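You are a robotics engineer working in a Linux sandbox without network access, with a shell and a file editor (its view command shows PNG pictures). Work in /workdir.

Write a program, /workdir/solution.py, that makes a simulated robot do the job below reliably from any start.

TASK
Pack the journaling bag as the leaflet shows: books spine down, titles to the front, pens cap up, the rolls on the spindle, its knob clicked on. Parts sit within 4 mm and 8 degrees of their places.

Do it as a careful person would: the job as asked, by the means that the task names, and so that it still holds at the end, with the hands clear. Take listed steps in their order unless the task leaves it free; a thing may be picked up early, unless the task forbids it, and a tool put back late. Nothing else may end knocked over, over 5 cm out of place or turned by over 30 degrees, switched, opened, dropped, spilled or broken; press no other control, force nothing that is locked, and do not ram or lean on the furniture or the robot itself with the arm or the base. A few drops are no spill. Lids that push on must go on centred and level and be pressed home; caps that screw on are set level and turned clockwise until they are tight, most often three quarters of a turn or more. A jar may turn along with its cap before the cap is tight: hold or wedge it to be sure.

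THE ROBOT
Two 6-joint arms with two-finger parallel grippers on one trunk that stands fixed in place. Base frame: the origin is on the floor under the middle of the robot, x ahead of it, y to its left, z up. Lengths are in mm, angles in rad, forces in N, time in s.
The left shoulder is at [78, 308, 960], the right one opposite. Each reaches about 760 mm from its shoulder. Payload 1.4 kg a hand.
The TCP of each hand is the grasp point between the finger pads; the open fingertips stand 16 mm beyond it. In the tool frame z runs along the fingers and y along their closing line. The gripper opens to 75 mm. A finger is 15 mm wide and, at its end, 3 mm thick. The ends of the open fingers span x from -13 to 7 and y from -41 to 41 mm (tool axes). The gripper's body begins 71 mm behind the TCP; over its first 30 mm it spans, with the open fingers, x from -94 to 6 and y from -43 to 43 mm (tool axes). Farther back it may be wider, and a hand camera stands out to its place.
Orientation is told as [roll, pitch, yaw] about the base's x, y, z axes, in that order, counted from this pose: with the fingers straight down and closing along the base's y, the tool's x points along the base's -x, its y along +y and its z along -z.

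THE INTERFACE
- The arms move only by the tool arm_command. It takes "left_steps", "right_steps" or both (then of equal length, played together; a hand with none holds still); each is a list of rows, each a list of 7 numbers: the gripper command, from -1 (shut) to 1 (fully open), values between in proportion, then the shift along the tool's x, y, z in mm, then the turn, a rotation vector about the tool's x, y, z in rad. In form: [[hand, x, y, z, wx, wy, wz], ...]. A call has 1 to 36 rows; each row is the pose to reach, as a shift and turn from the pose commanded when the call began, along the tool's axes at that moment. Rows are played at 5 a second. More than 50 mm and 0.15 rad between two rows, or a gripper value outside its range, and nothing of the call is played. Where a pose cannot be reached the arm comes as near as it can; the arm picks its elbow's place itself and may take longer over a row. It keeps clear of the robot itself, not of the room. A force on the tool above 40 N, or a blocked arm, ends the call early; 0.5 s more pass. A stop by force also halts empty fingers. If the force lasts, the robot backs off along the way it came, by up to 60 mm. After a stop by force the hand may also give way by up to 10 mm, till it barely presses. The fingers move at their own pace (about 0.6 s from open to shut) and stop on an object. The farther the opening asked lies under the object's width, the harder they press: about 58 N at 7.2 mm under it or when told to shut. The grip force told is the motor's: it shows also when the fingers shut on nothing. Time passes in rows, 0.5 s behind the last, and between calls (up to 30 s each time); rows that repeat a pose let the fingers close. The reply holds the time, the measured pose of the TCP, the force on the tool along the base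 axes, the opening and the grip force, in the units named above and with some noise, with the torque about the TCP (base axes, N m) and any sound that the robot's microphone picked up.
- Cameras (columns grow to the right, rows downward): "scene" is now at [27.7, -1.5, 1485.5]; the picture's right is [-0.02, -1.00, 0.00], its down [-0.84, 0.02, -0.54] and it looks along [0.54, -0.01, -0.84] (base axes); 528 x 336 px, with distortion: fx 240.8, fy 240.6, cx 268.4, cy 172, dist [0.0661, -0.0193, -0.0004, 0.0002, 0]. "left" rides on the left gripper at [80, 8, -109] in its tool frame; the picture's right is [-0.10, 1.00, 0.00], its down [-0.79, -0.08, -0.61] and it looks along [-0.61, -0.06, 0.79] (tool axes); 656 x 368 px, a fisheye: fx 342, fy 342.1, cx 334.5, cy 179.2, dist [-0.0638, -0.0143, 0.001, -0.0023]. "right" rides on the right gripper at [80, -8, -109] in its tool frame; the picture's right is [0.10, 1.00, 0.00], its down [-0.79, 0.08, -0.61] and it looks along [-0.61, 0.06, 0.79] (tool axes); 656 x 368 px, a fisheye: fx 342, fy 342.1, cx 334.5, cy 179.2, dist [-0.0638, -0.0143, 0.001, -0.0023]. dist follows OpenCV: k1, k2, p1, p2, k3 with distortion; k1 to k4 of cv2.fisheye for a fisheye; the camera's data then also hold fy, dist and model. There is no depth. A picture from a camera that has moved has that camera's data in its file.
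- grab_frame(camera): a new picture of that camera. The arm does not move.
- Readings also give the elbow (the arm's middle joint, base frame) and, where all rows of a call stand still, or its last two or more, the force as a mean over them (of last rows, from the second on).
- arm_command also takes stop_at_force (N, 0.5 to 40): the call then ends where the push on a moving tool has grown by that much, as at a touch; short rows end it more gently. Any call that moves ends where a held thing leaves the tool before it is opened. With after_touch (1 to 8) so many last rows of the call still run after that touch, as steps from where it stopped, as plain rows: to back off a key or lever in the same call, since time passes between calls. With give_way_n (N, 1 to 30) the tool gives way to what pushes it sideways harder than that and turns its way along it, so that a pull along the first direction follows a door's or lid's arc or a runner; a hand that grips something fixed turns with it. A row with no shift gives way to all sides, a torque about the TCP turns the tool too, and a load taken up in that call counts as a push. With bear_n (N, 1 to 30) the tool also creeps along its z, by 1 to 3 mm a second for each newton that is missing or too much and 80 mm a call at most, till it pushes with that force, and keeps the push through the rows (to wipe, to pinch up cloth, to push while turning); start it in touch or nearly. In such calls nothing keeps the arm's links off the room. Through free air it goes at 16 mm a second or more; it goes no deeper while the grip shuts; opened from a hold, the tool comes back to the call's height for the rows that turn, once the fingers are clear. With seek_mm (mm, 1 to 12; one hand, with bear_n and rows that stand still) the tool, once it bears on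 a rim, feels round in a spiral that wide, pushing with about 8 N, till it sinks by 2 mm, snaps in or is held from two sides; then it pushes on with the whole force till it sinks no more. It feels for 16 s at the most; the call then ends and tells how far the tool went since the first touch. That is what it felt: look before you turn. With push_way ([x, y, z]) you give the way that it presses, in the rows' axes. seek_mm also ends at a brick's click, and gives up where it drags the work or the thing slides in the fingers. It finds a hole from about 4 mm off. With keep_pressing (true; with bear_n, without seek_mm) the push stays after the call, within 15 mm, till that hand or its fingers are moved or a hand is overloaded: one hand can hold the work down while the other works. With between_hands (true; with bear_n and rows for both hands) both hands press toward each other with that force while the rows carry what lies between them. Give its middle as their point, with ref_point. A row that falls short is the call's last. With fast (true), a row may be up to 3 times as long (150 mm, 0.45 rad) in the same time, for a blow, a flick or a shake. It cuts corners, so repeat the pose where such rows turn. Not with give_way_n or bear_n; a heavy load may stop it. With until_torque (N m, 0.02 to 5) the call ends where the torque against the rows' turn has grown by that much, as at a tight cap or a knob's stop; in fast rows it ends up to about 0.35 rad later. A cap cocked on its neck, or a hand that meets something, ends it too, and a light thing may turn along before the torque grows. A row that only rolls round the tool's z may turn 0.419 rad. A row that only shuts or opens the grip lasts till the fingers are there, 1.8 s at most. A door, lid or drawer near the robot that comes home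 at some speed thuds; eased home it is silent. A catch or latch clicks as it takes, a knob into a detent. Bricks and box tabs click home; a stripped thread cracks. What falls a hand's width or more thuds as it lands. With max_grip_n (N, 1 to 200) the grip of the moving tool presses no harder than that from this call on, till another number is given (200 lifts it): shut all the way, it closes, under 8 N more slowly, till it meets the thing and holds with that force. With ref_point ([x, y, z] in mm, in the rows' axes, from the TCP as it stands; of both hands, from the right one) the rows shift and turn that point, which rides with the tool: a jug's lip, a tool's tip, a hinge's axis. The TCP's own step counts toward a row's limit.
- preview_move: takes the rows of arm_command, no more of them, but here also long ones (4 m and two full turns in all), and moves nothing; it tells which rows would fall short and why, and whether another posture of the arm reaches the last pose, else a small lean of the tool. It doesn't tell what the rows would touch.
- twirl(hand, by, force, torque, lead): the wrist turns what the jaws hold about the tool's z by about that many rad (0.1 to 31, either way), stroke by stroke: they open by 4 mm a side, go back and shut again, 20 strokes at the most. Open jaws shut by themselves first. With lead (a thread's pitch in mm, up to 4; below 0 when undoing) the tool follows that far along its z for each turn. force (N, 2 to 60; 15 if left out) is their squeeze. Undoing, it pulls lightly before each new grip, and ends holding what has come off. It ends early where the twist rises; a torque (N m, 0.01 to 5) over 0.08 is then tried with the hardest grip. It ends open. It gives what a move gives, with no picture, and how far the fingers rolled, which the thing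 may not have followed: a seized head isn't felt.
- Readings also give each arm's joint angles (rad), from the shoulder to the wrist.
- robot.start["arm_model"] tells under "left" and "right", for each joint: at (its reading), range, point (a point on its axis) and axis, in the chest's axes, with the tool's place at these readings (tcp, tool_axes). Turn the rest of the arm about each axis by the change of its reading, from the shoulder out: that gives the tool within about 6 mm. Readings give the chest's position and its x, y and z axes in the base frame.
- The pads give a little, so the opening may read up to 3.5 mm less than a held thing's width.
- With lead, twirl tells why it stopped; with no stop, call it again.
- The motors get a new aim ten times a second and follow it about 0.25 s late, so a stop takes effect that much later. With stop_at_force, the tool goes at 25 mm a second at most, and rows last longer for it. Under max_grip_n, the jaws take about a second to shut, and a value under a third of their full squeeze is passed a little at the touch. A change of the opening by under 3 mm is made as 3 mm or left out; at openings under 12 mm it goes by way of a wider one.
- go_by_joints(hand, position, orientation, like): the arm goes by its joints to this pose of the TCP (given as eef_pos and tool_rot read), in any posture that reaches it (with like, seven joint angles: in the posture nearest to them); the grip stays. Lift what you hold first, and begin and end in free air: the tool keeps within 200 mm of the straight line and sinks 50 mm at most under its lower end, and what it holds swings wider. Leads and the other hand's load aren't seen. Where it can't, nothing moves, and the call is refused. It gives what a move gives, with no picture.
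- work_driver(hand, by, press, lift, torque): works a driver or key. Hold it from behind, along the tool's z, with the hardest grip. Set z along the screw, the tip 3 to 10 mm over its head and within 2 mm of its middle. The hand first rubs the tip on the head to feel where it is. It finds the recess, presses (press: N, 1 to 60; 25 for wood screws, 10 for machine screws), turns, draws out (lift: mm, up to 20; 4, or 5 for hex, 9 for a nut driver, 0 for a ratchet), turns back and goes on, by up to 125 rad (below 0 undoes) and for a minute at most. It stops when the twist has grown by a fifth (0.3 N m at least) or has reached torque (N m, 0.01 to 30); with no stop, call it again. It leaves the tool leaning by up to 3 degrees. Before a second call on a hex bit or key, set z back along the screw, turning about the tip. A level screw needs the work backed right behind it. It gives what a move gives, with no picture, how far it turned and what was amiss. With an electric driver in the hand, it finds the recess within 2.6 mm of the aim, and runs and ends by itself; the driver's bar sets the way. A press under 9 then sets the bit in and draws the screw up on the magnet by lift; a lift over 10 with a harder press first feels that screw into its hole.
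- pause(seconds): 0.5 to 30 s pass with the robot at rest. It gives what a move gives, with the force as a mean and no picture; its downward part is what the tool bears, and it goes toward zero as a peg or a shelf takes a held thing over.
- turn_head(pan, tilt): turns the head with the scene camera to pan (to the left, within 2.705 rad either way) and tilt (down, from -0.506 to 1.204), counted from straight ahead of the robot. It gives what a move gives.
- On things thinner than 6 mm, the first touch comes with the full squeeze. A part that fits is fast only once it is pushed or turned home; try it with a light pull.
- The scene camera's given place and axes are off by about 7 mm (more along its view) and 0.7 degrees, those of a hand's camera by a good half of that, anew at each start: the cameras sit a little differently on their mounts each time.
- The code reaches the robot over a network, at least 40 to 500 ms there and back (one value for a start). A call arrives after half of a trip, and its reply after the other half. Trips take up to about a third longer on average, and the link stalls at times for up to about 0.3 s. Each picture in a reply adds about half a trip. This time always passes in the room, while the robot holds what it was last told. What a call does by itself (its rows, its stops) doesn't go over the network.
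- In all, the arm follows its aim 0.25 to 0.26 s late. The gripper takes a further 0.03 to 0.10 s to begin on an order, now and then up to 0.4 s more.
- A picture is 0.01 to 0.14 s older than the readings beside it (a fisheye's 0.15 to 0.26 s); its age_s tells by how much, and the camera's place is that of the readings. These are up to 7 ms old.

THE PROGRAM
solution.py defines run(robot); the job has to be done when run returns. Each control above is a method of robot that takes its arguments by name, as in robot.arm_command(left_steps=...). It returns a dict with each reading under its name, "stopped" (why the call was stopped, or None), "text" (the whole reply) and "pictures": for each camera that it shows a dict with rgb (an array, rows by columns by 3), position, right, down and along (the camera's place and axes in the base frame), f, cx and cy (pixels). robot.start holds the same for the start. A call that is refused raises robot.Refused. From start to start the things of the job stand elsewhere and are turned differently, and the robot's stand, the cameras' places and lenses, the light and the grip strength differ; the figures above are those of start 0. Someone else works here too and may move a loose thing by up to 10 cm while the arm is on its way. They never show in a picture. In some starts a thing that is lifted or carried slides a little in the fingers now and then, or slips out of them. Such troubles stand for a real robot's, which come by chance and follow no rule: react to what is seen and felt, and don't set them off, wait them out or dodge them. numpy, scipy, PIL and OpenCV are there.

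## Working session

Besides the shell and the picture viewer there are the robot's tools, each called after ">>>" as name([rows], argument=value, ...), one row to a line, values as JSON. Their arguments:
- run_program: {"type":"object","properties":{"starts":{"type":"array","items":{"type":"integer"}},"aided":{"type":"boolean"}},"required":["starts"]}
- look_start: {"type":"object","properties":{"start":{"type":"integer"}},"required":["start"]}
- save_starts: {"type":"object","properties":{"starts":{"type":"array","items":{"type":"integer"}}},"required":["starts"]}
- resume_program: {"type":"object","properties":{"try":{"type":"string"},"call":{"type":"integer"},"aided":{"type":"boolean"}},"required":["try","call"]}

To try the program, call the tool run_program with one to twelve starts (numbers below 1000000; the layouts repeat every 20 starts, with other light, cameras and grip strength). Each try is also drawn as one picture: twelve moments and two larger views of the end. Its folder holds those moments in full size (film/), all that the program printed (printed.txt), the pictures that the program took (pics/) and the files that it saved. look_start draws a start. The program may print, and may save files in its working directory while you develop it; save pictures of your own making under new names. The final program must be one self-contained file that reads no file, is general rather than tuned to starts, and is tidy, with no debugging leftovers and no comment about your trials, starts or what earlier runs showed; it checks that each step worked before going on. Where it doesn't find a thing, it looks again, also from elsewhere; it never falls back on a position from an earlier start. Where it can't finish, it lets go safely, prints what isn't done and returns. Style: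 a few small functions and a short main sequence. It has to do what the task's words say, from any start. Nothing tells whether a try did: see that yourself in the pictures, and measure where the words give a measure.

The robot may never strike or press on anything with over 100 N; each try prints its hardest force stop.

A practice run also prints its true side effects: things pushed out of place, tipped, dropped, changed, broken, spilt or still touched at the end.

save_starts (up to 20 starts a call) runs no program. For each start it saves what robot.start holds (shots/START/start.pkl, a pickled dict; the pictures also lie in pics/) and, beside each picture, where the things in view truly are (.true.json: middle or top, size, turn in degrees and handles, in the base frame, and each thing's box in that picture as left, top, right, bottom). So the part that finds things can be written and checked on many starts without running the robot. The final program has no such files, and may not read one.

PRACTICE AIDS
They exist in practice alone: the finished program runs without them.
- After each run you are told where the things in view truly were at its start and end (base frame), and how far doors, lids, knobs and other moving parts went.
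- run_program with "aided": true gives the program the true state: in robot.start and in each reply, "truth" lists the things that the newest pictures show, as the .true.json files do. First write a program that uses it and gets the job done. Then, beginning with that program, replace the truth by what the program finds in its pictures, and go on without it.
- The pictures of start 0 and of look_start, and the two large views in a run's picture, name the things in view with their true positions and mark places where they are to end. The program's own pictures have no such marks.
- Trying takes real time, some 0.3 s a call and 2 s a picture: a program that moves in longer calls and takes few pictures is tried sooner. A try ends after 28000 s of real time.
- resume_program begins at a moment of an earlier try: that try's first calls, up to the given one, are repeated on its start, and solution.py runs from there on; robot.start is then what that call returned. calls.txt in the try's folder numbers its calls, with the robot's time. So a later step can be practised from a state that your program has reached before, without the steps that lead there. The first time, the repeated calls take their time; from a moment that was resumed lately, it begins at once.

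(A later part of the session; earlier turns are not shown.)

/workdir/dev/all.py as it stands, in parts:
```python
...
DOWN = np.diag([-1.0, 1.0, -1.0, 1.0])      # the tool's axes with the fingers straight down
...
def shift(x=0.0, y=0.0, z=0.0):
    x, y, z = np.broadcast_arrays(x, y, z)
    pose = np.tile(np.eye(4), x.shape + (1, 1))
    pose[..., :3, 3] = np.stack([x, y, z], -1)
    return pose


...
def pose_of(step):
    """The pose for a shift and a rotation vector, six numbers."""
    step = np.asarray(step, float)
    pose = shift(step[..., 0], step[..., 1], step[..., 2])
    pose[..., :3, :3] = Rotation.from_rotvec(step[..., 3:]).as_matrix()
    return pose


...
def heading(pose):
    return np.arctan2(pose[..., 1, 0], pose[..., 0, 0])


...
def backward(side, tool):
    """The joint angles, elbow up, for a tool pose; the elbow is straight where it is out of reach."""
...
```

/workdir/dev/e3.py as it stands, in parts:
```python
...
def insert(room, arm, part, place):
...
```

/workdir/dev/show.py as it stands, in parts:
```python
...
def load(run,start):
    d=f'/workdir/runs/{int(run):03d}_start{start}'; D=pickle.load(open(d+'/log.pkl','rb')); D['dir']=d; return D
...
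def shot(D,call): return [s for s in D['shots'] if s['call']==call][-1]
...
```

```bash
cd /workdir/dev; export OMP_NUM_THREADS=1; cat > s78.py <<'E'
from show import *
np.set_printoptions(precision=1)
def trace(D,h,c0,c1):
    side=1 if h=='right' else -1; cmd=None
    def rd(r):
        T=shift(*r[h+'_eef_pos']); T[:3,:3]=Rotation.from_euler('xyz',r[h+'_tool_rot']).as_matrix(); return T@DOWN
    for k,(name,kw,r) in enumerate(D['log']):
        if name=='go_by_joints' and kw['hand']==h:
            cmd=shift(*kw['position']); cmd[:3,:3]=Rotation.from_euler('xyz',kw['orientation']).as_matrix(); cmd=cmd@DOWN
        if name=='arm_command' and h+'_steps' in kw:
            cmd=cmd@pose_of(kw[h+'_steps'][-1][1:])
        if c0<=k+1<=c1 and name!='grab_frame':
            T=rd(r); print(k+1,name,list(kw)[0],len(kw.get(h+'_steps',[])),'cmd',cmd[:3,3],'read',T[:3,3],'lag mrad',(backward(side,cmd)-backward(side,T))*1000,'q',backward(side,T).round(2).tolist(),r[h+'_force'],r['stopped'])
if __name__=='__main__':
    a=sys.argv; trace(load(a[1],a[2]),a[3],int(a[4]),int(a[5]))
E
python s78.py 23 88 right 290 346; python s78.py 22 70 right 232 247
```

```text
290 arm_command left_steps 0 cmd [ 185.8 -519.8 1058.8] read [ 187.5 -519.8 1058.7] lag mrad [-5.4 -4.2  3.1 -0.3 -1.6 -7.7] q [-1.04, -0.12, 1.61, 1.36, 1.57, -0.04] [-0.4, -0.3, 0.7] None
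291 turn_head pan 0 cmd [ 185.8 -519.8 1058.8] read [ 187.5 -519.8 1058.7] lag mrad [-5.4 -4.2  3.1 -0.3 -1.6 -7.7] q [-1.04, -0.12, 1.61, 1.36, 1.57, -0.04] [0.4, 0.3, 0.3] None
293 arm_command right_steps 17 cmd [ 449.4 -205.2  985.7] read [ 449.7 -209.8  987.1] lag mrad [  7.3   4.6   2.5  -3.9 -10.5   6.4] q [0.02, 0.47, 1.27, 1.22, 1.2, 0.52] [-2.0, 0.5, -1.2] None
295 arm_command right_steps 17 cmd [ 186.5 -517.8 1055.7] read [ 192.4 -519.4 1054.6] lag mrad [-12.6 -11.2   4.8  10.6   1.9 -16.7] q [-1.03, -0.12, 1.63, 1.34, 1.56, -0.03] [1.2, -0.5, 1.1] None
296 arm_command left_steps 0 cmd [ 186.5 -517.8 1055.7] read [ 192.1 -519.3 1054.4] lag mrad [-11.2 -12.    4.8   9.3   3.3 -15.3] q [-1.03, -0.12, 1.63, 1.35, 1.56, -0.03] [0.7, 0.3, 1.4] None
297 arm_command left_steps 0 cmd [ 186.5 -517.8 1055.7] read [ 191.9 -519.2 1054.3] lag mrad [-10.7 -11.2   3.7   9.6   3.4 -14.8] q [-1.03, -0.12, 1.63, 1.34, 1.56, -0.03] [0.5, -0.8, 1.5] None
299 arm_command left_steps 0 cmd [ 186.5 -517.8 1055.7] read [ 191.8 -519.1 1054.2] lag mrad [-11.2 -10.5   2.7  10.    1.7 -17.3] q [-1.03, -0.12, 1.63, 1.34, 1.56, -0.03] [0.8, -0.3, -0.6] None
301 arm_command left_steps 0 cmd [ 186.5 -517.8 1055.7] read [ 191.5 -519.  1054.1] lag mrad [ -9.8 -10.5   2.4   9.2   3.1 -15.9] q [-1.03, -0.12, 1.63, 1.35, 1.56, -0.03] [0.9, -1.1, -0.4] None
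302 arm_command left_steps 0 cmd [ 186.5 -517.8 1055.7] read [ 191.4 -518.9 1054. ] lag mrad [ -9.6  -9.8   1.4   9.6   3.1 -15.7] q [-1.03, -0.12, 1.63, 1.34, 1.56, -0.03] [1.3, -0.3, 0.5] None
303 arm_command left_steps 0 cmd [ 186.5 -517.8 1055.7] read [ 191.2 -518.7 1054. ] lag mrad [ -9.4  -8.8   0.6   9.4   3.2 -15.5] q [-1.03, -0.12, 1.63, 1.35, 1.56, -0.03] [0.4, -0.1, 0.2] None
304 arm_command left_steps 0 cmd [ 186.5 -517.8 1055.7] read [ 191.6 -518.4 1053.9] lag mrad [-10.7  -8.6  -0.1   9.8   3.8 -16.7] q [-1.03, -0.12, 1.63, 1.34, 1.56, -0.03] [-0.5, 0.9, -0.6] stopped in row 15 (left hand): the arm was blocked; the commanded pose is now the measured one
305 go_by_joints hand 0 cmd [ 186.5 -517.8 1055.7] read [ 191.5 -518.5 1053.9] lag mrad [-10.8  -8.7  -0.    9.8   2.8 -16.8] q [-1.03, -0.12, 1.63, 1.34, 1.56, -0.03] [0.2, 0.0, 0.0] None
306 arm_command left_steps 0 cmd [ 186.5 -517.8 1055.7] read [ 191.6 -518.5 1053.9] lag mrad [-11.1  -8.8   0.1   9.9   2.7 -17.2] q [-1.03, -0.12, 1.63, 1.34, 1.56, -0.03] [-0.5, -0.6, 0.5] None
307 arm_command left_steps 0 cmd [ 186.5 -517.8 1055.7] read [ 192.  -518.2 1053.9] lag mrad [-13.8  -9.6   0.9   8.9   1.5 -17.8] q [-1.03, -0.12, 1.63, 1.35, 1.56, -0.03] [-0.4, -0.6, 0.1] stopped in row 15 (left hand): the arm was blocked; the commanded pose is now the measured one
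308 go_by_joints hand 0 cmd [ 186.5 -517.8 1055.7] read [ 192.  -518.2 1053.9] lag mrad [-13.8  -9.6   0.9   8.9   1.5 -17.8] q [-1.03, -0.12, 1.63, 1.35, 1.56, -0.03] [0.0, 0.5, 0.7] None
309 arm_command left_steps 0 cmd [ 186.5 -517.8 1055.7] read [ 192.  -518.2 1053.9] lag mrad [-13.8  -9.6   0.9   8.9   1.5 -17.8] q [-1.03, -0.12, 1.63, 1.35, 1.56, -0.03] [0.1, 0.6, 0.0] None
310 arm_command left_steps 0 cmd [ 186.5 -517.8 1055.7] read [ 192.  -518.2 1053.8] lag mrad [-13.8  -9.4   0.4   9.3   1.5 -17.8] q [-1.03, -0.12, 1.63, 1.35, 1.56, -0.03] [-0.4, -0.7, -0.6] None
312 arm_command left_steps 0 cmd [ 186.5 -517.8 1055.7] read [ 192.  -518.2 1053.8] lag mrad [-13.8  -9.4   0.4   9.3   1.5 -17.8] q [-1.03, -0.12, 1.63, 1.35, 1.56, -0.03] [-0.1, 0.1, 0.0] None
313 arm_command left_steps 0 cmd [ 186.5 -517.8 1055.7] read [ 192.  -518.2 1053.8] lag mrad [-13.8  -9.4   0.4   9.3   1.5 -17.8] q [-1.03, -0.12, 1.63, 1.35, 1.56, -0.03] [-1.0, -0.3, -0.2] None
314 arm_command left_steps 0 cmd [ 186.5 -517.8 1055.7] read [ 192.  -518.2 1053.8] lag mrad [-13.8  -9.4   0.4   9.3   1.5 -17.8] q [-1.03, -0.12, 1.63, 1.35, 1.56, -0.03] [-0.6, -0.8, 0.1] None
316 arm_command left_steps 0 cmd [ 186.5 -517.8 1055.7] read [ 192.  -518.2 1053.8] lag mrad [-13.8  -9.4   0.4   9.3   1.5 -17.8] q [-1.03, -0.12, 1.63, 1.35, 1.56, -0.03] [-0.3, 0.9, 0.2] None
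317 arm_command right_steps 35 cmd [421.7 172.8 852.7] read [432.  172.6 849.1] lag mrad [ 15.1 -48.1  78.4 -32.2   6.1   4.6] q [0.89, 1.08, 0.77, 0.71, 1.54, 0.01] [3.6, 4.1, 0.7] None
319 arm_command right_steps 6 cmd [414.4 174.4 806.3] read [426.2 175.2 820.9] lag mrad [ 17.    4.5  39.3 -16.3   9.7   8.8] q [0.91, 1.06, 0.93, 0.54, 1.55, 0.01] [0.1, 0.9, 1.3] None
321 arm_command right_steps 4 cmd [412.9 175.3 830.1] read [422.2 170.4 822.3] lag mrad [ 19.1 -34.4  39.8 -19.2   9.4  13.6] q [0.91, 1.06, 0.92, 0.59, 1.55, 0.01] [0.2, -1.2, 0.1] None
322 arm_command right_steps 4 cmd [414.9 178.9 813.5] read [427.4 179.5 824. ] lag mrad [ 16.8 -10.4  54.1 -23.4   5.7  10.5] q [0.91, 1.06, 0.93, 0.53, 1.55, 0.02] [0.5, 0.7, 0.5] None
324 arm_command right_steps 4 cmd [412.5 178.4 834.2] read [421.6 173.4 824.6] lag mrad [ 17.2 -37.3  39.4 -18.6   2.3   9. ] q [0.91, 1.06, 0.92, 0.57, 1.54, 0.02] [2.3, 2.8, -0.8] None
325 arm_command right_steps 4 cmd [414.7 178.9 812.1] read [426.3 179.3 822.9] lag mrad [ 16.7  -6.4  47.8 -21.7   9.6  11.8] q [0.91, 1.06, 0.93, 0.52, 1.55, 0.02] [1.3, 0.7, -0.1] None
327 arm_command right_steps 3 cmd [414.7 178.9 812.1] read [427.9 180.1 820.8] lag mrad [17.9 -6.5 35.2  1.   8.9 11.2] q [0.91, 1.06, 0.95, 0.5, 1.55, 0.02] [-0.7, -0.1, 1.1] None
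328 arm_command right_steps 3 cmd [414.7 178.9 812.1] read [427.5 180.6 820.9] lag mrad [16.3 -7.3 37.2 -0.2  7.2 11.6] q [0.91, 1.06, 0.95, 0.5, 1.55, 0.02] [0.6, -0.4, 1.3] None
329 arm_command right_steps 10 cmd [424.5 184.3 905.7] read [434.1 183.7 916.7] lag mrad [ 13.8 -11.6  55.3 -19.9   4.6   9.1] q [0.91, 1.03, 0.63, 0.8, 1.55, 0.02] [-2.8, -3.5, -0.8] None
330 arm_command right_steps 34 cmd [ 186.9 -519.8 1057.2] read [ 195.5 -523.2 1055. ] lag mrad [-17.7 -20.    7.4  17.2   3.  -13.8] q [-1.02, -0.12, 1.63, 1.32, 1.57, -0.03] [1.7, -1.9, 1.3] None
331 arm_command left_steps 0 cmd [ 186.9 -519.8 1057.2] read [ 195.2 -523.2 1054.9] lag mrad [-16.7 -21.2   8.3  15.5   3.3 -12.9] q [-1.02, -0.12, 1.63, 1.32, 1.57, -0.03] [0.5, -0.8, 1.1] None
333 arm_command left_steps 0 cmd [ 186.9 -519.8 1057.2] read [ 195.  -523.  1054.7] lag mrad [-16.5 -19.9   6.4  16.1   3.4 -12.6] q [-1.02, -0.12, 1.63, 1.32, 1.57, -0.03] [1.1, -1.1, 1.0] None
334 arm_command right_steps 35 cmd [422.  167.4 851.5] read [431.7 165.4 846.6] lag mrad [ 15.5 -34.5  46.9 -14.8   4.4   6.5] q [0.89, 1.05, 0.85, 0.67, 1.54, 0.01] [3.3, 3.4, 0.5] None
336 arm_command right_steps 6 cmd [412.7 170.7 804.3] read [425.4 172.  819.2] lag mrad [ 17.5  -3.1  56.6 -29.    9.7  10.5] q [0.9, 1.06, 0.94, 0.55, 1.54, 0.01] [-0.1, -0.4, 0.2] None
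338 arm_command right_steps 4 cmd [413.6 175.1 833.1] read [423.1 171.  820.6] lag mrad [ 18.8 -44.2  39.8 -10.5  10.3  14.6] q [0.91, 1.05, 0.94, 0.56, 1.55, 0.01] [0.8, 1.7, -0.7] None
339 arm_command right_steps 4 cmd [414.9 177.7 820. ] read [425.3 175.8 818.6] lag mrad [ 16.5 -26.8  45.3 -17.3   6.5  13.2] q [0.91, 1.05, 0.96, 0.51, 1.55, 0.02] [1.4, 2.3, -0.1] None
341 arm_command right_steps 4 cmd [413.2 177.4 838.1] read [421.7 171.8 822.9] lag mrad [ 15.2 -42.6  28.7  -6.8  -3.8  11.5] q [0.91, 1.05, 0.94, 0.56, 1.55, 0.02] [-0.2, -0.5, -0.7] None
342 arm_command right_steps 4 cmd [411.9 177.1 813.6] read [422.2 174.7 817.8] lag mrad [ 15.7 -11.2  36.1 -18.6   0.3   8.3] q [0.91, 1.05, 0.96, 0.52, 1.54, 0.02] [-3.1, -2.2, -0.1] None
344 arm_command right_steps 3 cmd [411.9 177.1 813.6] read [422.3 175.  818.1] lag mrad [ 15.7 -10.3  34.8 -16.2   1.5  10. ] q [0.91, 1.05, 0.97, 0.52, 1.54, 0.02] [-1.2, -1.2, -0.7] None
345 arm_command right_steps 5 cmd [417.8 182.4 851.4] read [425.5 177.8 839.3] lag mrad [ 14.3 -43.1  43.2 -22.5   0.3   8.5] q [0.91, 1.04, 0.9, 0.58, 1.54, 0.02] [-1.0, -1.1, -1.0] None
232 arm_command right_steps 3 cmd [ 512.4 -222.   866.5] read [ 510.1 -224.9  857.4] lag mrad [  1.6 -18.1  -2.9  -0.1 -11.6  -2.3] q [0.08, 0.81, 1.17, 1.19, 1.59, 1.62] [1.7, -0.5, -0.9] None
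233 arm_command right_steps 8 cmd [ 511.4 -223.7  916.2] read [ 510.1 -225.1  906. ] lag mrad [  0.6 -15.  -13.8  10.2  -5.9  -2.3] q [0.08, 0.8, 1.01, 1.37, 1.59, 1.62] [0.1, -0.5, -0.3] None
235 arm_command right_steps 33 cmd [390.3 264.5 806.3] read [392.8 265.9 818.5] lag mrad [  4.3  30.8 -24.2  16.1   6.7  -4.3] q [1.08, 1.25, 0.65, 0.47, 1.8, 0.21] [-0.2, 0.2, 1.2] None
237 arm_command right_steps 7 cmd [389.3 263.5 763.5] read [390.2 263.9 770.6] lag mrad [ 2.4 13.7 -1.4 -7.8  4.4 -5.2] q [1.09, 1.33, 0.66, 0.41, 1.8, 0.21] [-1.5, -2.4, 0.7] None
239 arm_command right_steps 5 cmd [395.8 271.3 803.6] read [393.1 266.2 782.5] lag mrad [  1.1 -24.4 -18.8  13.4   5.    3.2] q [1.08, 1.33, 0.63, 0.44, 1.8, 0.21] [0.2, -1.8, -1.6] None
240 arm_command right_steps 4 cmd [397.7 264.8 776.3] read [396.2 267.3 781.7] lag mrad [-3.  13.1 -9.9  6.9  4.9  6. ] q [1.08, 1.32, 0.65, 0.4, 1.8, 0.21] [1.0, 1.6, -0.1] None
242 arm_command right_steps 4 cmd [401.3 267.8 806.6] read [395.8 265.1 787.5] lag mrad [ -4.8 -29.7   0.7  -2.3   4.    4.4] q [1.08, 1.33, 0.61, 0.45, 1.8, 0.21] [0.0, 0.2, -0.9] None
243 arm_command right_steps 4 cmd [398.7 262.8 770.7] read [397.8 268.2 784.2] lag mrad [-4.8 20.1  1.8  0.5  1.9  3. ] q [1.08, 1.32, 0.65, 0.4, 1.8, 0.21] [-0.4, -1.9, 0.4] None
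245 arm_command right_steps 3 cmd [398.7 262.8 770.7] read [397.7 267.2 781.2] lag mrad [-4.2 20.5 -9.9  9.8  2.1  4.4] q [1.08, 1.32, 0.66, 0.39, 1.8, 0.21] [-0.9, -2.1, 1.0] None
246 arm_command right_steps 5 cmd [402.4 269.  812. ] read [397.7 266.3 796.6] lag mrad [ -4.5 -27.5  10.8 -14.5  -0.1   1.8] q [1.08, 1.32, 0.6, 0.47, 1.8, 0.21] [3.0, 5.4, -1.3] None
```

```bash
cd /workdir/dev; export OMP_NUM_THREADS=1; cat > s79.py <<'E'
from show import *
np.set_printoptions(precision=1)
def lags(D,h,hyp):
    side=1 if h=='right' else -1; cmd=None; out=[]; seg=0
    def rd(r):
        T=shift(*r[h+'_eef_pos']); T[:3,:3]=Rotation.from_euler('xyz',r[h+'_tool_rot']).as_matrix(); return T@DOWN
    for k,(name,kw,r) in enumerate(D['log']):
        if name=='grab_frame': continue
        if name=='go_by_joints' and kw['hand']==h:
            cmd=shift(*kw['position']); cmd[:3,:3]=Rotation.from_euler('xyz',kw['orientation']).as_matrix(); cmd=cmd@DOWN
        elif name=='go_by_joints' and hyp=='C': cmd=rd(r)
        if name=='arm_command' and h+'_steps' in kw:
            cmd=cmd@pose_of(kw[h+'_steps'][-1][1:])
            if len(kw[h+'_steps'])>12 and not r['stopped']: out.append(np.r_[seg,(backward(side,cmd)-backward(side,rd(r)))*1000,backward(side,cmd)[0]])
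        elif name=='arm_command' and r['stopped']:
            seg=1
            if hyp=='B': cmd=rd(r)
    return np.array(out)
for d in sorted(glob.glob('/workdir/runs/02[23]_start*')):
    D=pickle.load(open(d+'/log.pkl','rb'))
    s=d[-2:]
    for h in ('left','right'):
        for hyp in 'ABC':
            o=lags(D,h,hyp)
            for seg in (0,1):
                x=o[o[:,0]==seg]
                if len(x) and (hyp=='A' or (hyp=='C' and h=='left' and seg==0) or seg==1): s+=f" | {h[0]}{hyp}{seg} {np.sqrt(np.mean(x[:,1]**2)):.1f} {x[:,1].mean():.1f} {x[:,6].mean():.1f}"
    print(s)
E
python s79.py; python s78.py 23 80 right 322 336; sed -n '/^\[32[0-9]\]/,/^\[336\]/p' ../runs/023_start80/notes.txt | cut -c1-170 | head -30
```

```text
70 | lA0 6.9 0.8 -1.5 | lC0 7.0 0.7 -1.5 | rA0 7.8 -1.0 0.1
71 | lA0 7.7 0.6 -0.4 | lC0 7.8 -0.7 0.3 | rA0 6.9 -0.9 -1.1
72 | lA0 5.4 -0.9 -0.7 | lC0 5.7 -1.6 0.5 | rA0 5.6 -1.1 -1.5
73 | lA0 6.3 0.2 1.7 | lC0 6.3 -0.2 1.3 | rA0 6.2 -1.4 -2.0
74 | lA0 5.3 1.1 1.9 | lC0 5.2 0.9 1.7 | rA0 4.0 -0.8 -0.4 | rA1 8.4 -1.9 4.4 | rB1 8.2 -1.3 -0.7 | rC1 8.1 -1.1 -0.5
75 | lA0 6.8 0.8 -0.7 | lC0 6.8 -0.5 0.1 | rA0 6.0 -1.5 0.3
76 | lA0 6.4 0.1 0.1 | lC0 6.4 -0.3 -0.3 | rA0 6.6 -0.7 0.5
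77 | lA0 7.2 -0.5 0.6 | lC0 8.0 -1.8 1.1 | rA0 6.8 -1.8 -2.0
78 | lA0 5.4 1.5 1.7 | lC0 5.4 1.6 1.8 | rA0 4.5 -0.9 -0.9 | rA1 8.9 -3.2 -2.0 | rB1 8.4 -1.5 -1.8 | rC1 8.4 -1.5 -1.8
79 | lA0 7.4 -0.2 -0.1 | lC0 7.7 -1.7 0.4 | rA0 7.3 -1.5 -1.1
80 | lA0 5.0 -1.9 -0.3 | lC0 4.9 -1.7 -0.8 | rA0 7.4 -2.2 -1.0
81 | lA0 8.3 -0.9 1.0 | lC0 8.3 -0.7 0.7 | rA0 5.4 -0.1 -0.2 | rA1 6.8 -0.7 2.6 | rB1 7.7 -3.6 -0.5 | rC1 7.7 -3.6 -0.5
82 | lA0 4.9 -1.2 0.3 | lC0 5.2 -2.1 0.4 | rA0 8.2 -2.7 -3.0
83 | lA0 7.8 -2.0 -1.9 | lC0 7.8 -2.3 -2.2 | rA0 6.4 -1.5 -1.0
84 | lA0 5.8 0.1 0.9 | lC0 5.8 0.1 0.9 | rA0 5.0 -0.8 1.5 | rA1 8.0 -0.7 1.6 | rB1 8.2 -0.6 -0.4 | rC1 8.6 -2.7 -0.5
85 | lA0 7.7 -2.0 -0.7 | lC0 7.7 -2.1 -0.8 | rA0 7.9 -1.7 -1.4
86 | lA0 6.6 -1.0 0.9 | lC0 6.6 -1.2 0.7 | rA0 7.2 -0.8 0.1
87 | lA0 5.3 0.2 3.3 | lC0 5.3 0.1 3.3 | rA0 5.2 -0.2 -1.9 | rA1 7.7 -3.0 4.3 | rB1 7.3 1.1 -0.4 | rC1 7.4 1.2 -0.4
88 | lA0 8.7 -0.8 -0.6 | lA1 8.3 6.4 5.5 | lB1 3.7 0.6 2.5 | lC0 8.8 -1.1 -0.9 | lC1 3.7 0.6 2.5 | rA0 6.0 -0.1 0.6 | rA1 9.4 1.4 -0.5 | rB1 8.2 -0.4 -0.5 | rC1 8.2 -0.4 -0.5
89 | lA0 7.9 -1.6 -0.5 | lC0 7.9 -1.8 -0.7 | rA0 4.5 -0.4 -1.1 | rA1 9.9 6.4 4.1 | rB1 7.1 -1.5 1.1 | rC1 7.1 -1.7 1.0
322 arm_command right_steps 16 cmd [ 453.  -188.6  841.4] read [ 473.5 -171.9  846.2] lag mrad [-11.8  12.8  16.1  76.   37.5 -13.5] q [0.23, 0.91, 1.05, 1.19, 1.46, 0.28] [2.8, 2.0, 0.3] None
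323 arm_command right_steps 10 cmd [ 480.  -163.4  834. ] read [ 478.1 -164.2  836.9] lag mrad [  2.    2.1   5.3 -15.3   5.1   6.4] q [0.26, 1.05, 0.83, 1.34, 1.52, 0.32] [-3.6, -0.3, 0.2] None
324 arm_command right_steps 5 cmd [ 476.2 -160.4  828.8] read [ 477.7 -162.8  834.7] lag mrad [ 4.7 17.6 -7.1  1.5 -2.4  6.7] q [0.27, 1.07, 0.81, 1.36, 1.52, 0.32] [-4.0, -1.0, 0.2] None
325 arm_command right_steps 3 cmd [ 476.2 -160.4  828.8] read [ 478.7 -162.5  834.1] lag mrad [  5.    3.3  16.9 -12.   -1.2   7.1] q [0.26, 1.09, 0.78, 1.37, 1.52, 0.32] [0.4, 0.2, 1.5] None
326 arm_command right_steps 8 cmd [ 478.8 -161.3  889. ] read [ 477.1 -163.1  878.9] lag mrad [  1.  -30.   10.3  -9.7  -5.    0.1] q [0.26, 0.93, 0.87, 1.35, 1.51, 0.32] [0.2, -0.1, -0.6] None
328 arm_command right_steps 18 cmd [ 498.9 -510.5  917.1] read [ 498.9 -510.5  924.7] lag mrad [-2.1 18.3 -4.1  1.  -6.2 -3. ] q [-0.41, 0.88, 0.78, 1.32, 1.47, -0.93] [1.6, -0.5, 1.5] None
330 arm_command right_steps 13 cmd [ 495.8 -509.6  793. ] read [ 512.1 -508.3  830.5] lag mrad [ -0.7  57.3  44.7 -30.3  43.2  -4.1] q [-0.41, 0.93, 1.04, 0.99, 1.41, -0.93] [2.7, -1.0, 11.2] None
331 arm_command right_steps 14 cmd [ 513.2 -505.7  908.1] read [ 513.8 -506.   911.5] lag mrad [  0.6  15.4 -15.7  13.2   1.2  -1.1] q [-0.41, 0.93, 0.73, 1.3, 1.41, -0.93] [-2.9, 1.8, -1.4] None
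332 arm_command right_steps 5 cmd [ 500.9 -507.   927.8] read [ 501.6 -508.1  921.9] lag mrad [  4.7 -25.6  24.4 -12.2  10.    5.6] q [-0.41, 0.92, 0.71, 1.36, 1.46, -0.92] [2.6, -1.9, 0.3] None
334 arm_command right_steps 12 cmd [ 494.9 -509.9  793.5] read [ 497.8 -510.7  799.8] lag mrad [  0.3   5.4  15.7 -11.2   3.1  -1.4] q [-0.41, 0.98, 1.08, 0.97, 1.47, -0.94] [-0.2, 0.0, 0.9] None
336 arm_command right_steps 3 cmd [ 494.9 -509.9  793.5] read [ 498.2 -510.7  798.8] lag mrad [-0.3  7.7  7.3 -0.7  2.5 -0.5] q [-0.41, 0.98, 1.09, 0.96, 1.47, -0.94] [2.4, -1.0, 2.7] None
[320]   look r bag:0.45/2922/1.0 rack:0.53/688/1.0 block:0.53/522/0.8 peg st:0.47/344/0.6
[320]    hover [ 1.7 -1.7] [-5.6  5.6] xyz [ 3.3 -1.4  6.4] deg [-5.4 -5.4  0.2] F [3.5 0.6 0.1]
[321]    push [ 1.7 -1.7 -2.   1.   0.   0.  -3. ] xyz [-0.5 -0.9 -9.6] deg [-5.1 -5.3  0.3] F [ 0.2 -0.5 -0.4]
[322]    push [ 0.   0.  -2.   1.  -1.9  1.9 -3. ] xyz [ -2.1   1.7 -12. ] deg [-4.8 -5.1  0.3] F [2.8 2.  0.3]
[323]    push [ 0.  0. -9.  0.  0.  0. -4.] xyz [ -0.5  -0.8 -20.9] deg [-1.5 -1.  -0.1] F [-3.6 -0.3  0.2]
[323] ENTER peg stamp True
[324]    slide -27 [ -0.9  -0.  -23. ] [-4.  -1.   0.2]
[324] SINK peg stamp True xyz [  0.7   0.1 -23.1] deg [-1.  -0.8  0. ] F [-4.  -1.   0.2]
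[327]   look r bag:0.41/2999/1.4 rack:0.57/749/0.6 block:0.57/575/0.5 peg st:0.54/333/0.4
[327] PACKED peg stamp [-0.3  0.2  0. ] [ 0.5 -0.6]
[327] ===== ink pad
[327] PLAN ink pad right 3.4 w35 [ 0.   1.  47.9] [-0.  -0.1 -1. ] bag [ 85.8 -53.8]
[329]   look r bag:0.31>0.35/615/4.4 rack:0.27>0.43/126/7.0 block:0.55/922/1.4 ink pa:0.48/250/0.6 leafle:0.60/330/1.0
[330] MISHAP the right arm is held up
[331]    slide 80 [ 0.4  0.5 80.7] [-2.9  1.8 -1.4]
[331] PLAN ink pad right 3.4 w35 [-0.   1.  47.9] [-0.  -0.1 -1. ] bag [ 85.8 -53.8]
[333]   look r bag:0.32/637/1.8 rack:0.33>0.42/128/3.4 block:0.56/905/1.3 ink pa:0.49/252/0.4 leafle:0.67/317/0.2
[335]   look r bag:0.31>0.36/230/2.6 block:0.51/953/0.6 ink pa:0.42/452/0.9 leafle:0.02>0.88/189/1.7
[338]   look r bag:0.27>0.35/265/5.6 block:0.53/986/1.0 ink pa:0.50/445/1.6 leafle:0.03>0.84/198/1.7
[338] taken 35.1 [ 0.6 -0.2  0.7  0.4  2.4 -0.2]
[338] insertion cost 0.2 gap 0
[340]   look r bag:0.44/2306/1.6 rack:0.55/533/1.0 block:0.43/632/1.1 ink pa:0.54/452/0.9 leafle:0.33>0.42/139/2.8
[342]   look r bag:0.40/2203/1.8 rack:0.54/368/0.6 block:0.48/886/1.1 ink pa:0.54/370/1.2 leafle:0.46>0.64/84/2.5
[342]    hover [2.1 2.1] [-4.5 -8. ] xyz [3.  2.6 9. ] deg [ 7.8 -3.8  0.1] F [-3.4 -0.2 -0.4]
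[343]    push [ 2.1  2.1 -2.   1.   0.   0.  -3. ] xyz [ 1.7  1.7 -2.1] deg [ 8.  -4.6 -0.1] F [-1.7 -0.8  3.2]
[344]    push [ 0.   0.  -2.   1.  -1.9 -1.9 -3. ] xyz [-2.2 -3.1 -6.6] deg [ 7.8 -4.   0.1] F [-1.4  2.6  2.6]
[345]    push [ 0.  0. -9.  0.  0.  0. -4.] xyz [ -0.9  -0.6 -19.2] deg [ 0.5 -0.6 -0.3] F [2.6 0.4 4.2]
[345] ENTER ink pad True
[346]    slide -23 [  1.   -0.2 -19.5] [-0.6  0.1  3.8]
[346] SINK ink pad True xyz [ -0.   -0.9 -19.5] deg [ 0.  -0.3  0. ] F [-0.6  0.1  3.8]
```

```bash
cd /workdir; export OMP_NUM_THREADS=1; rm -f v/a.png; python dev/show.py 23 80 2 1.4 329 333 335 338; grep -E "found|MISSING" runs/023_start80/notes.txt; python - <<'E'
import sys; sys.path.insert(0,'/workdir/dev')
from show import *
D=load(23,80)
for c in (329,333,335):
    s=shot(D,c); print(c,s['arms'][1][1],s['arms'][1][2][:3,3],s['arms'][1][2][:3,:3].round(2).tolist(),s['poses']['ink pad'][:3,3],np.degrees(heading(s['poses']['ink pad'])), s['poses']['block'][:3,3])
print(D['log'][329][2]['text'])
E
```

```text
[57] found teal roll [554.4 247.7] -3.0
[57] found cream roll [409.1 240.1] 5.0
[57] found black roll [521.  377.7] 9.0
[57] found knob [412.3 335.6] 0.0
[57] found correction roller [ 396.2 -140.5] 93.0
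[57] found peg stamp [ 613.6 -438.1] -35.0
[57] found ink pad [ 502.8 -502.3] 123.0
329 51.0 [ 501.17 -505.98  922.15] [[-0.82, -0.56, 0.15], [-0.56, 0.83, 0.05], [-0.15, -0.05, -0.99]] [ 501.9  -504.28  749.24] 123.96146607716985 [ 486.14 -380.91  749.61]
333 51.0 [ 502.42 -504.89  917.88] [[-0.82, -0.55, 0.14], [-0.55, 0.83, 0.06], [-0.15, -0.03, -0.99]] [ 501.89 -504.14  749.26] 123.89696341989627 [ 486.2  -380.86  749.61]
335 51.0 [ 499.94 -504.66  796.71] [[-0.82, -0.56, 0.11], [-0.56, 0.83, 0.07], [-0.13, -0.0, -0.99]] [ 501.91 -504.14  749.24] 123.81173325218698 [ 486.21 -380.84  749.63]
time_s: 780.5
left_eef_pos: [186.5, 509.9, 1049.3]
left_tool_rot: [0.065, -0.223, 0.937]
left_force: [0.3, -0.5, 0.4]
left_wrist_torque: [0.0, 0.0, 0.01]
left_gripper_width: 36.8
left_finger_force: 0.1
left_joint angles: [-0.983, -0.108, 0.0, 1.635, 1.388, 1.625, -0.045]
left_elbow: [55.2, 293.0, 1222.1]
right_eef_pos: [512.1, -508.3, 830.5]
right_tool_rot: [-0.049, -0.23, 0.539]
right_force: [2.7, -1.0, 11.2]
right_wrist_torque: [0.79, 0.01, 0.03]
right_gripper_width: 51.0
right_finger_force: 0.1
right_joint angles: [-0.414, 0.934, 0.0, 1.044, 0.988, 1.412, -0.934]
right_elbow: [272.9, -393.0, 1116.9]
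right joints allow a turn about the tool's z of: [3.142, -1.047]
chest position: [-0.2, 0.3, 960.2]
chest axes: [[1.0, 0.0, 0.0002], [0.0, 1.0, -0.0002], [-0.0002, 0.0002, 1.0]]
head pan, tilt: [0.002, 1.0]
```

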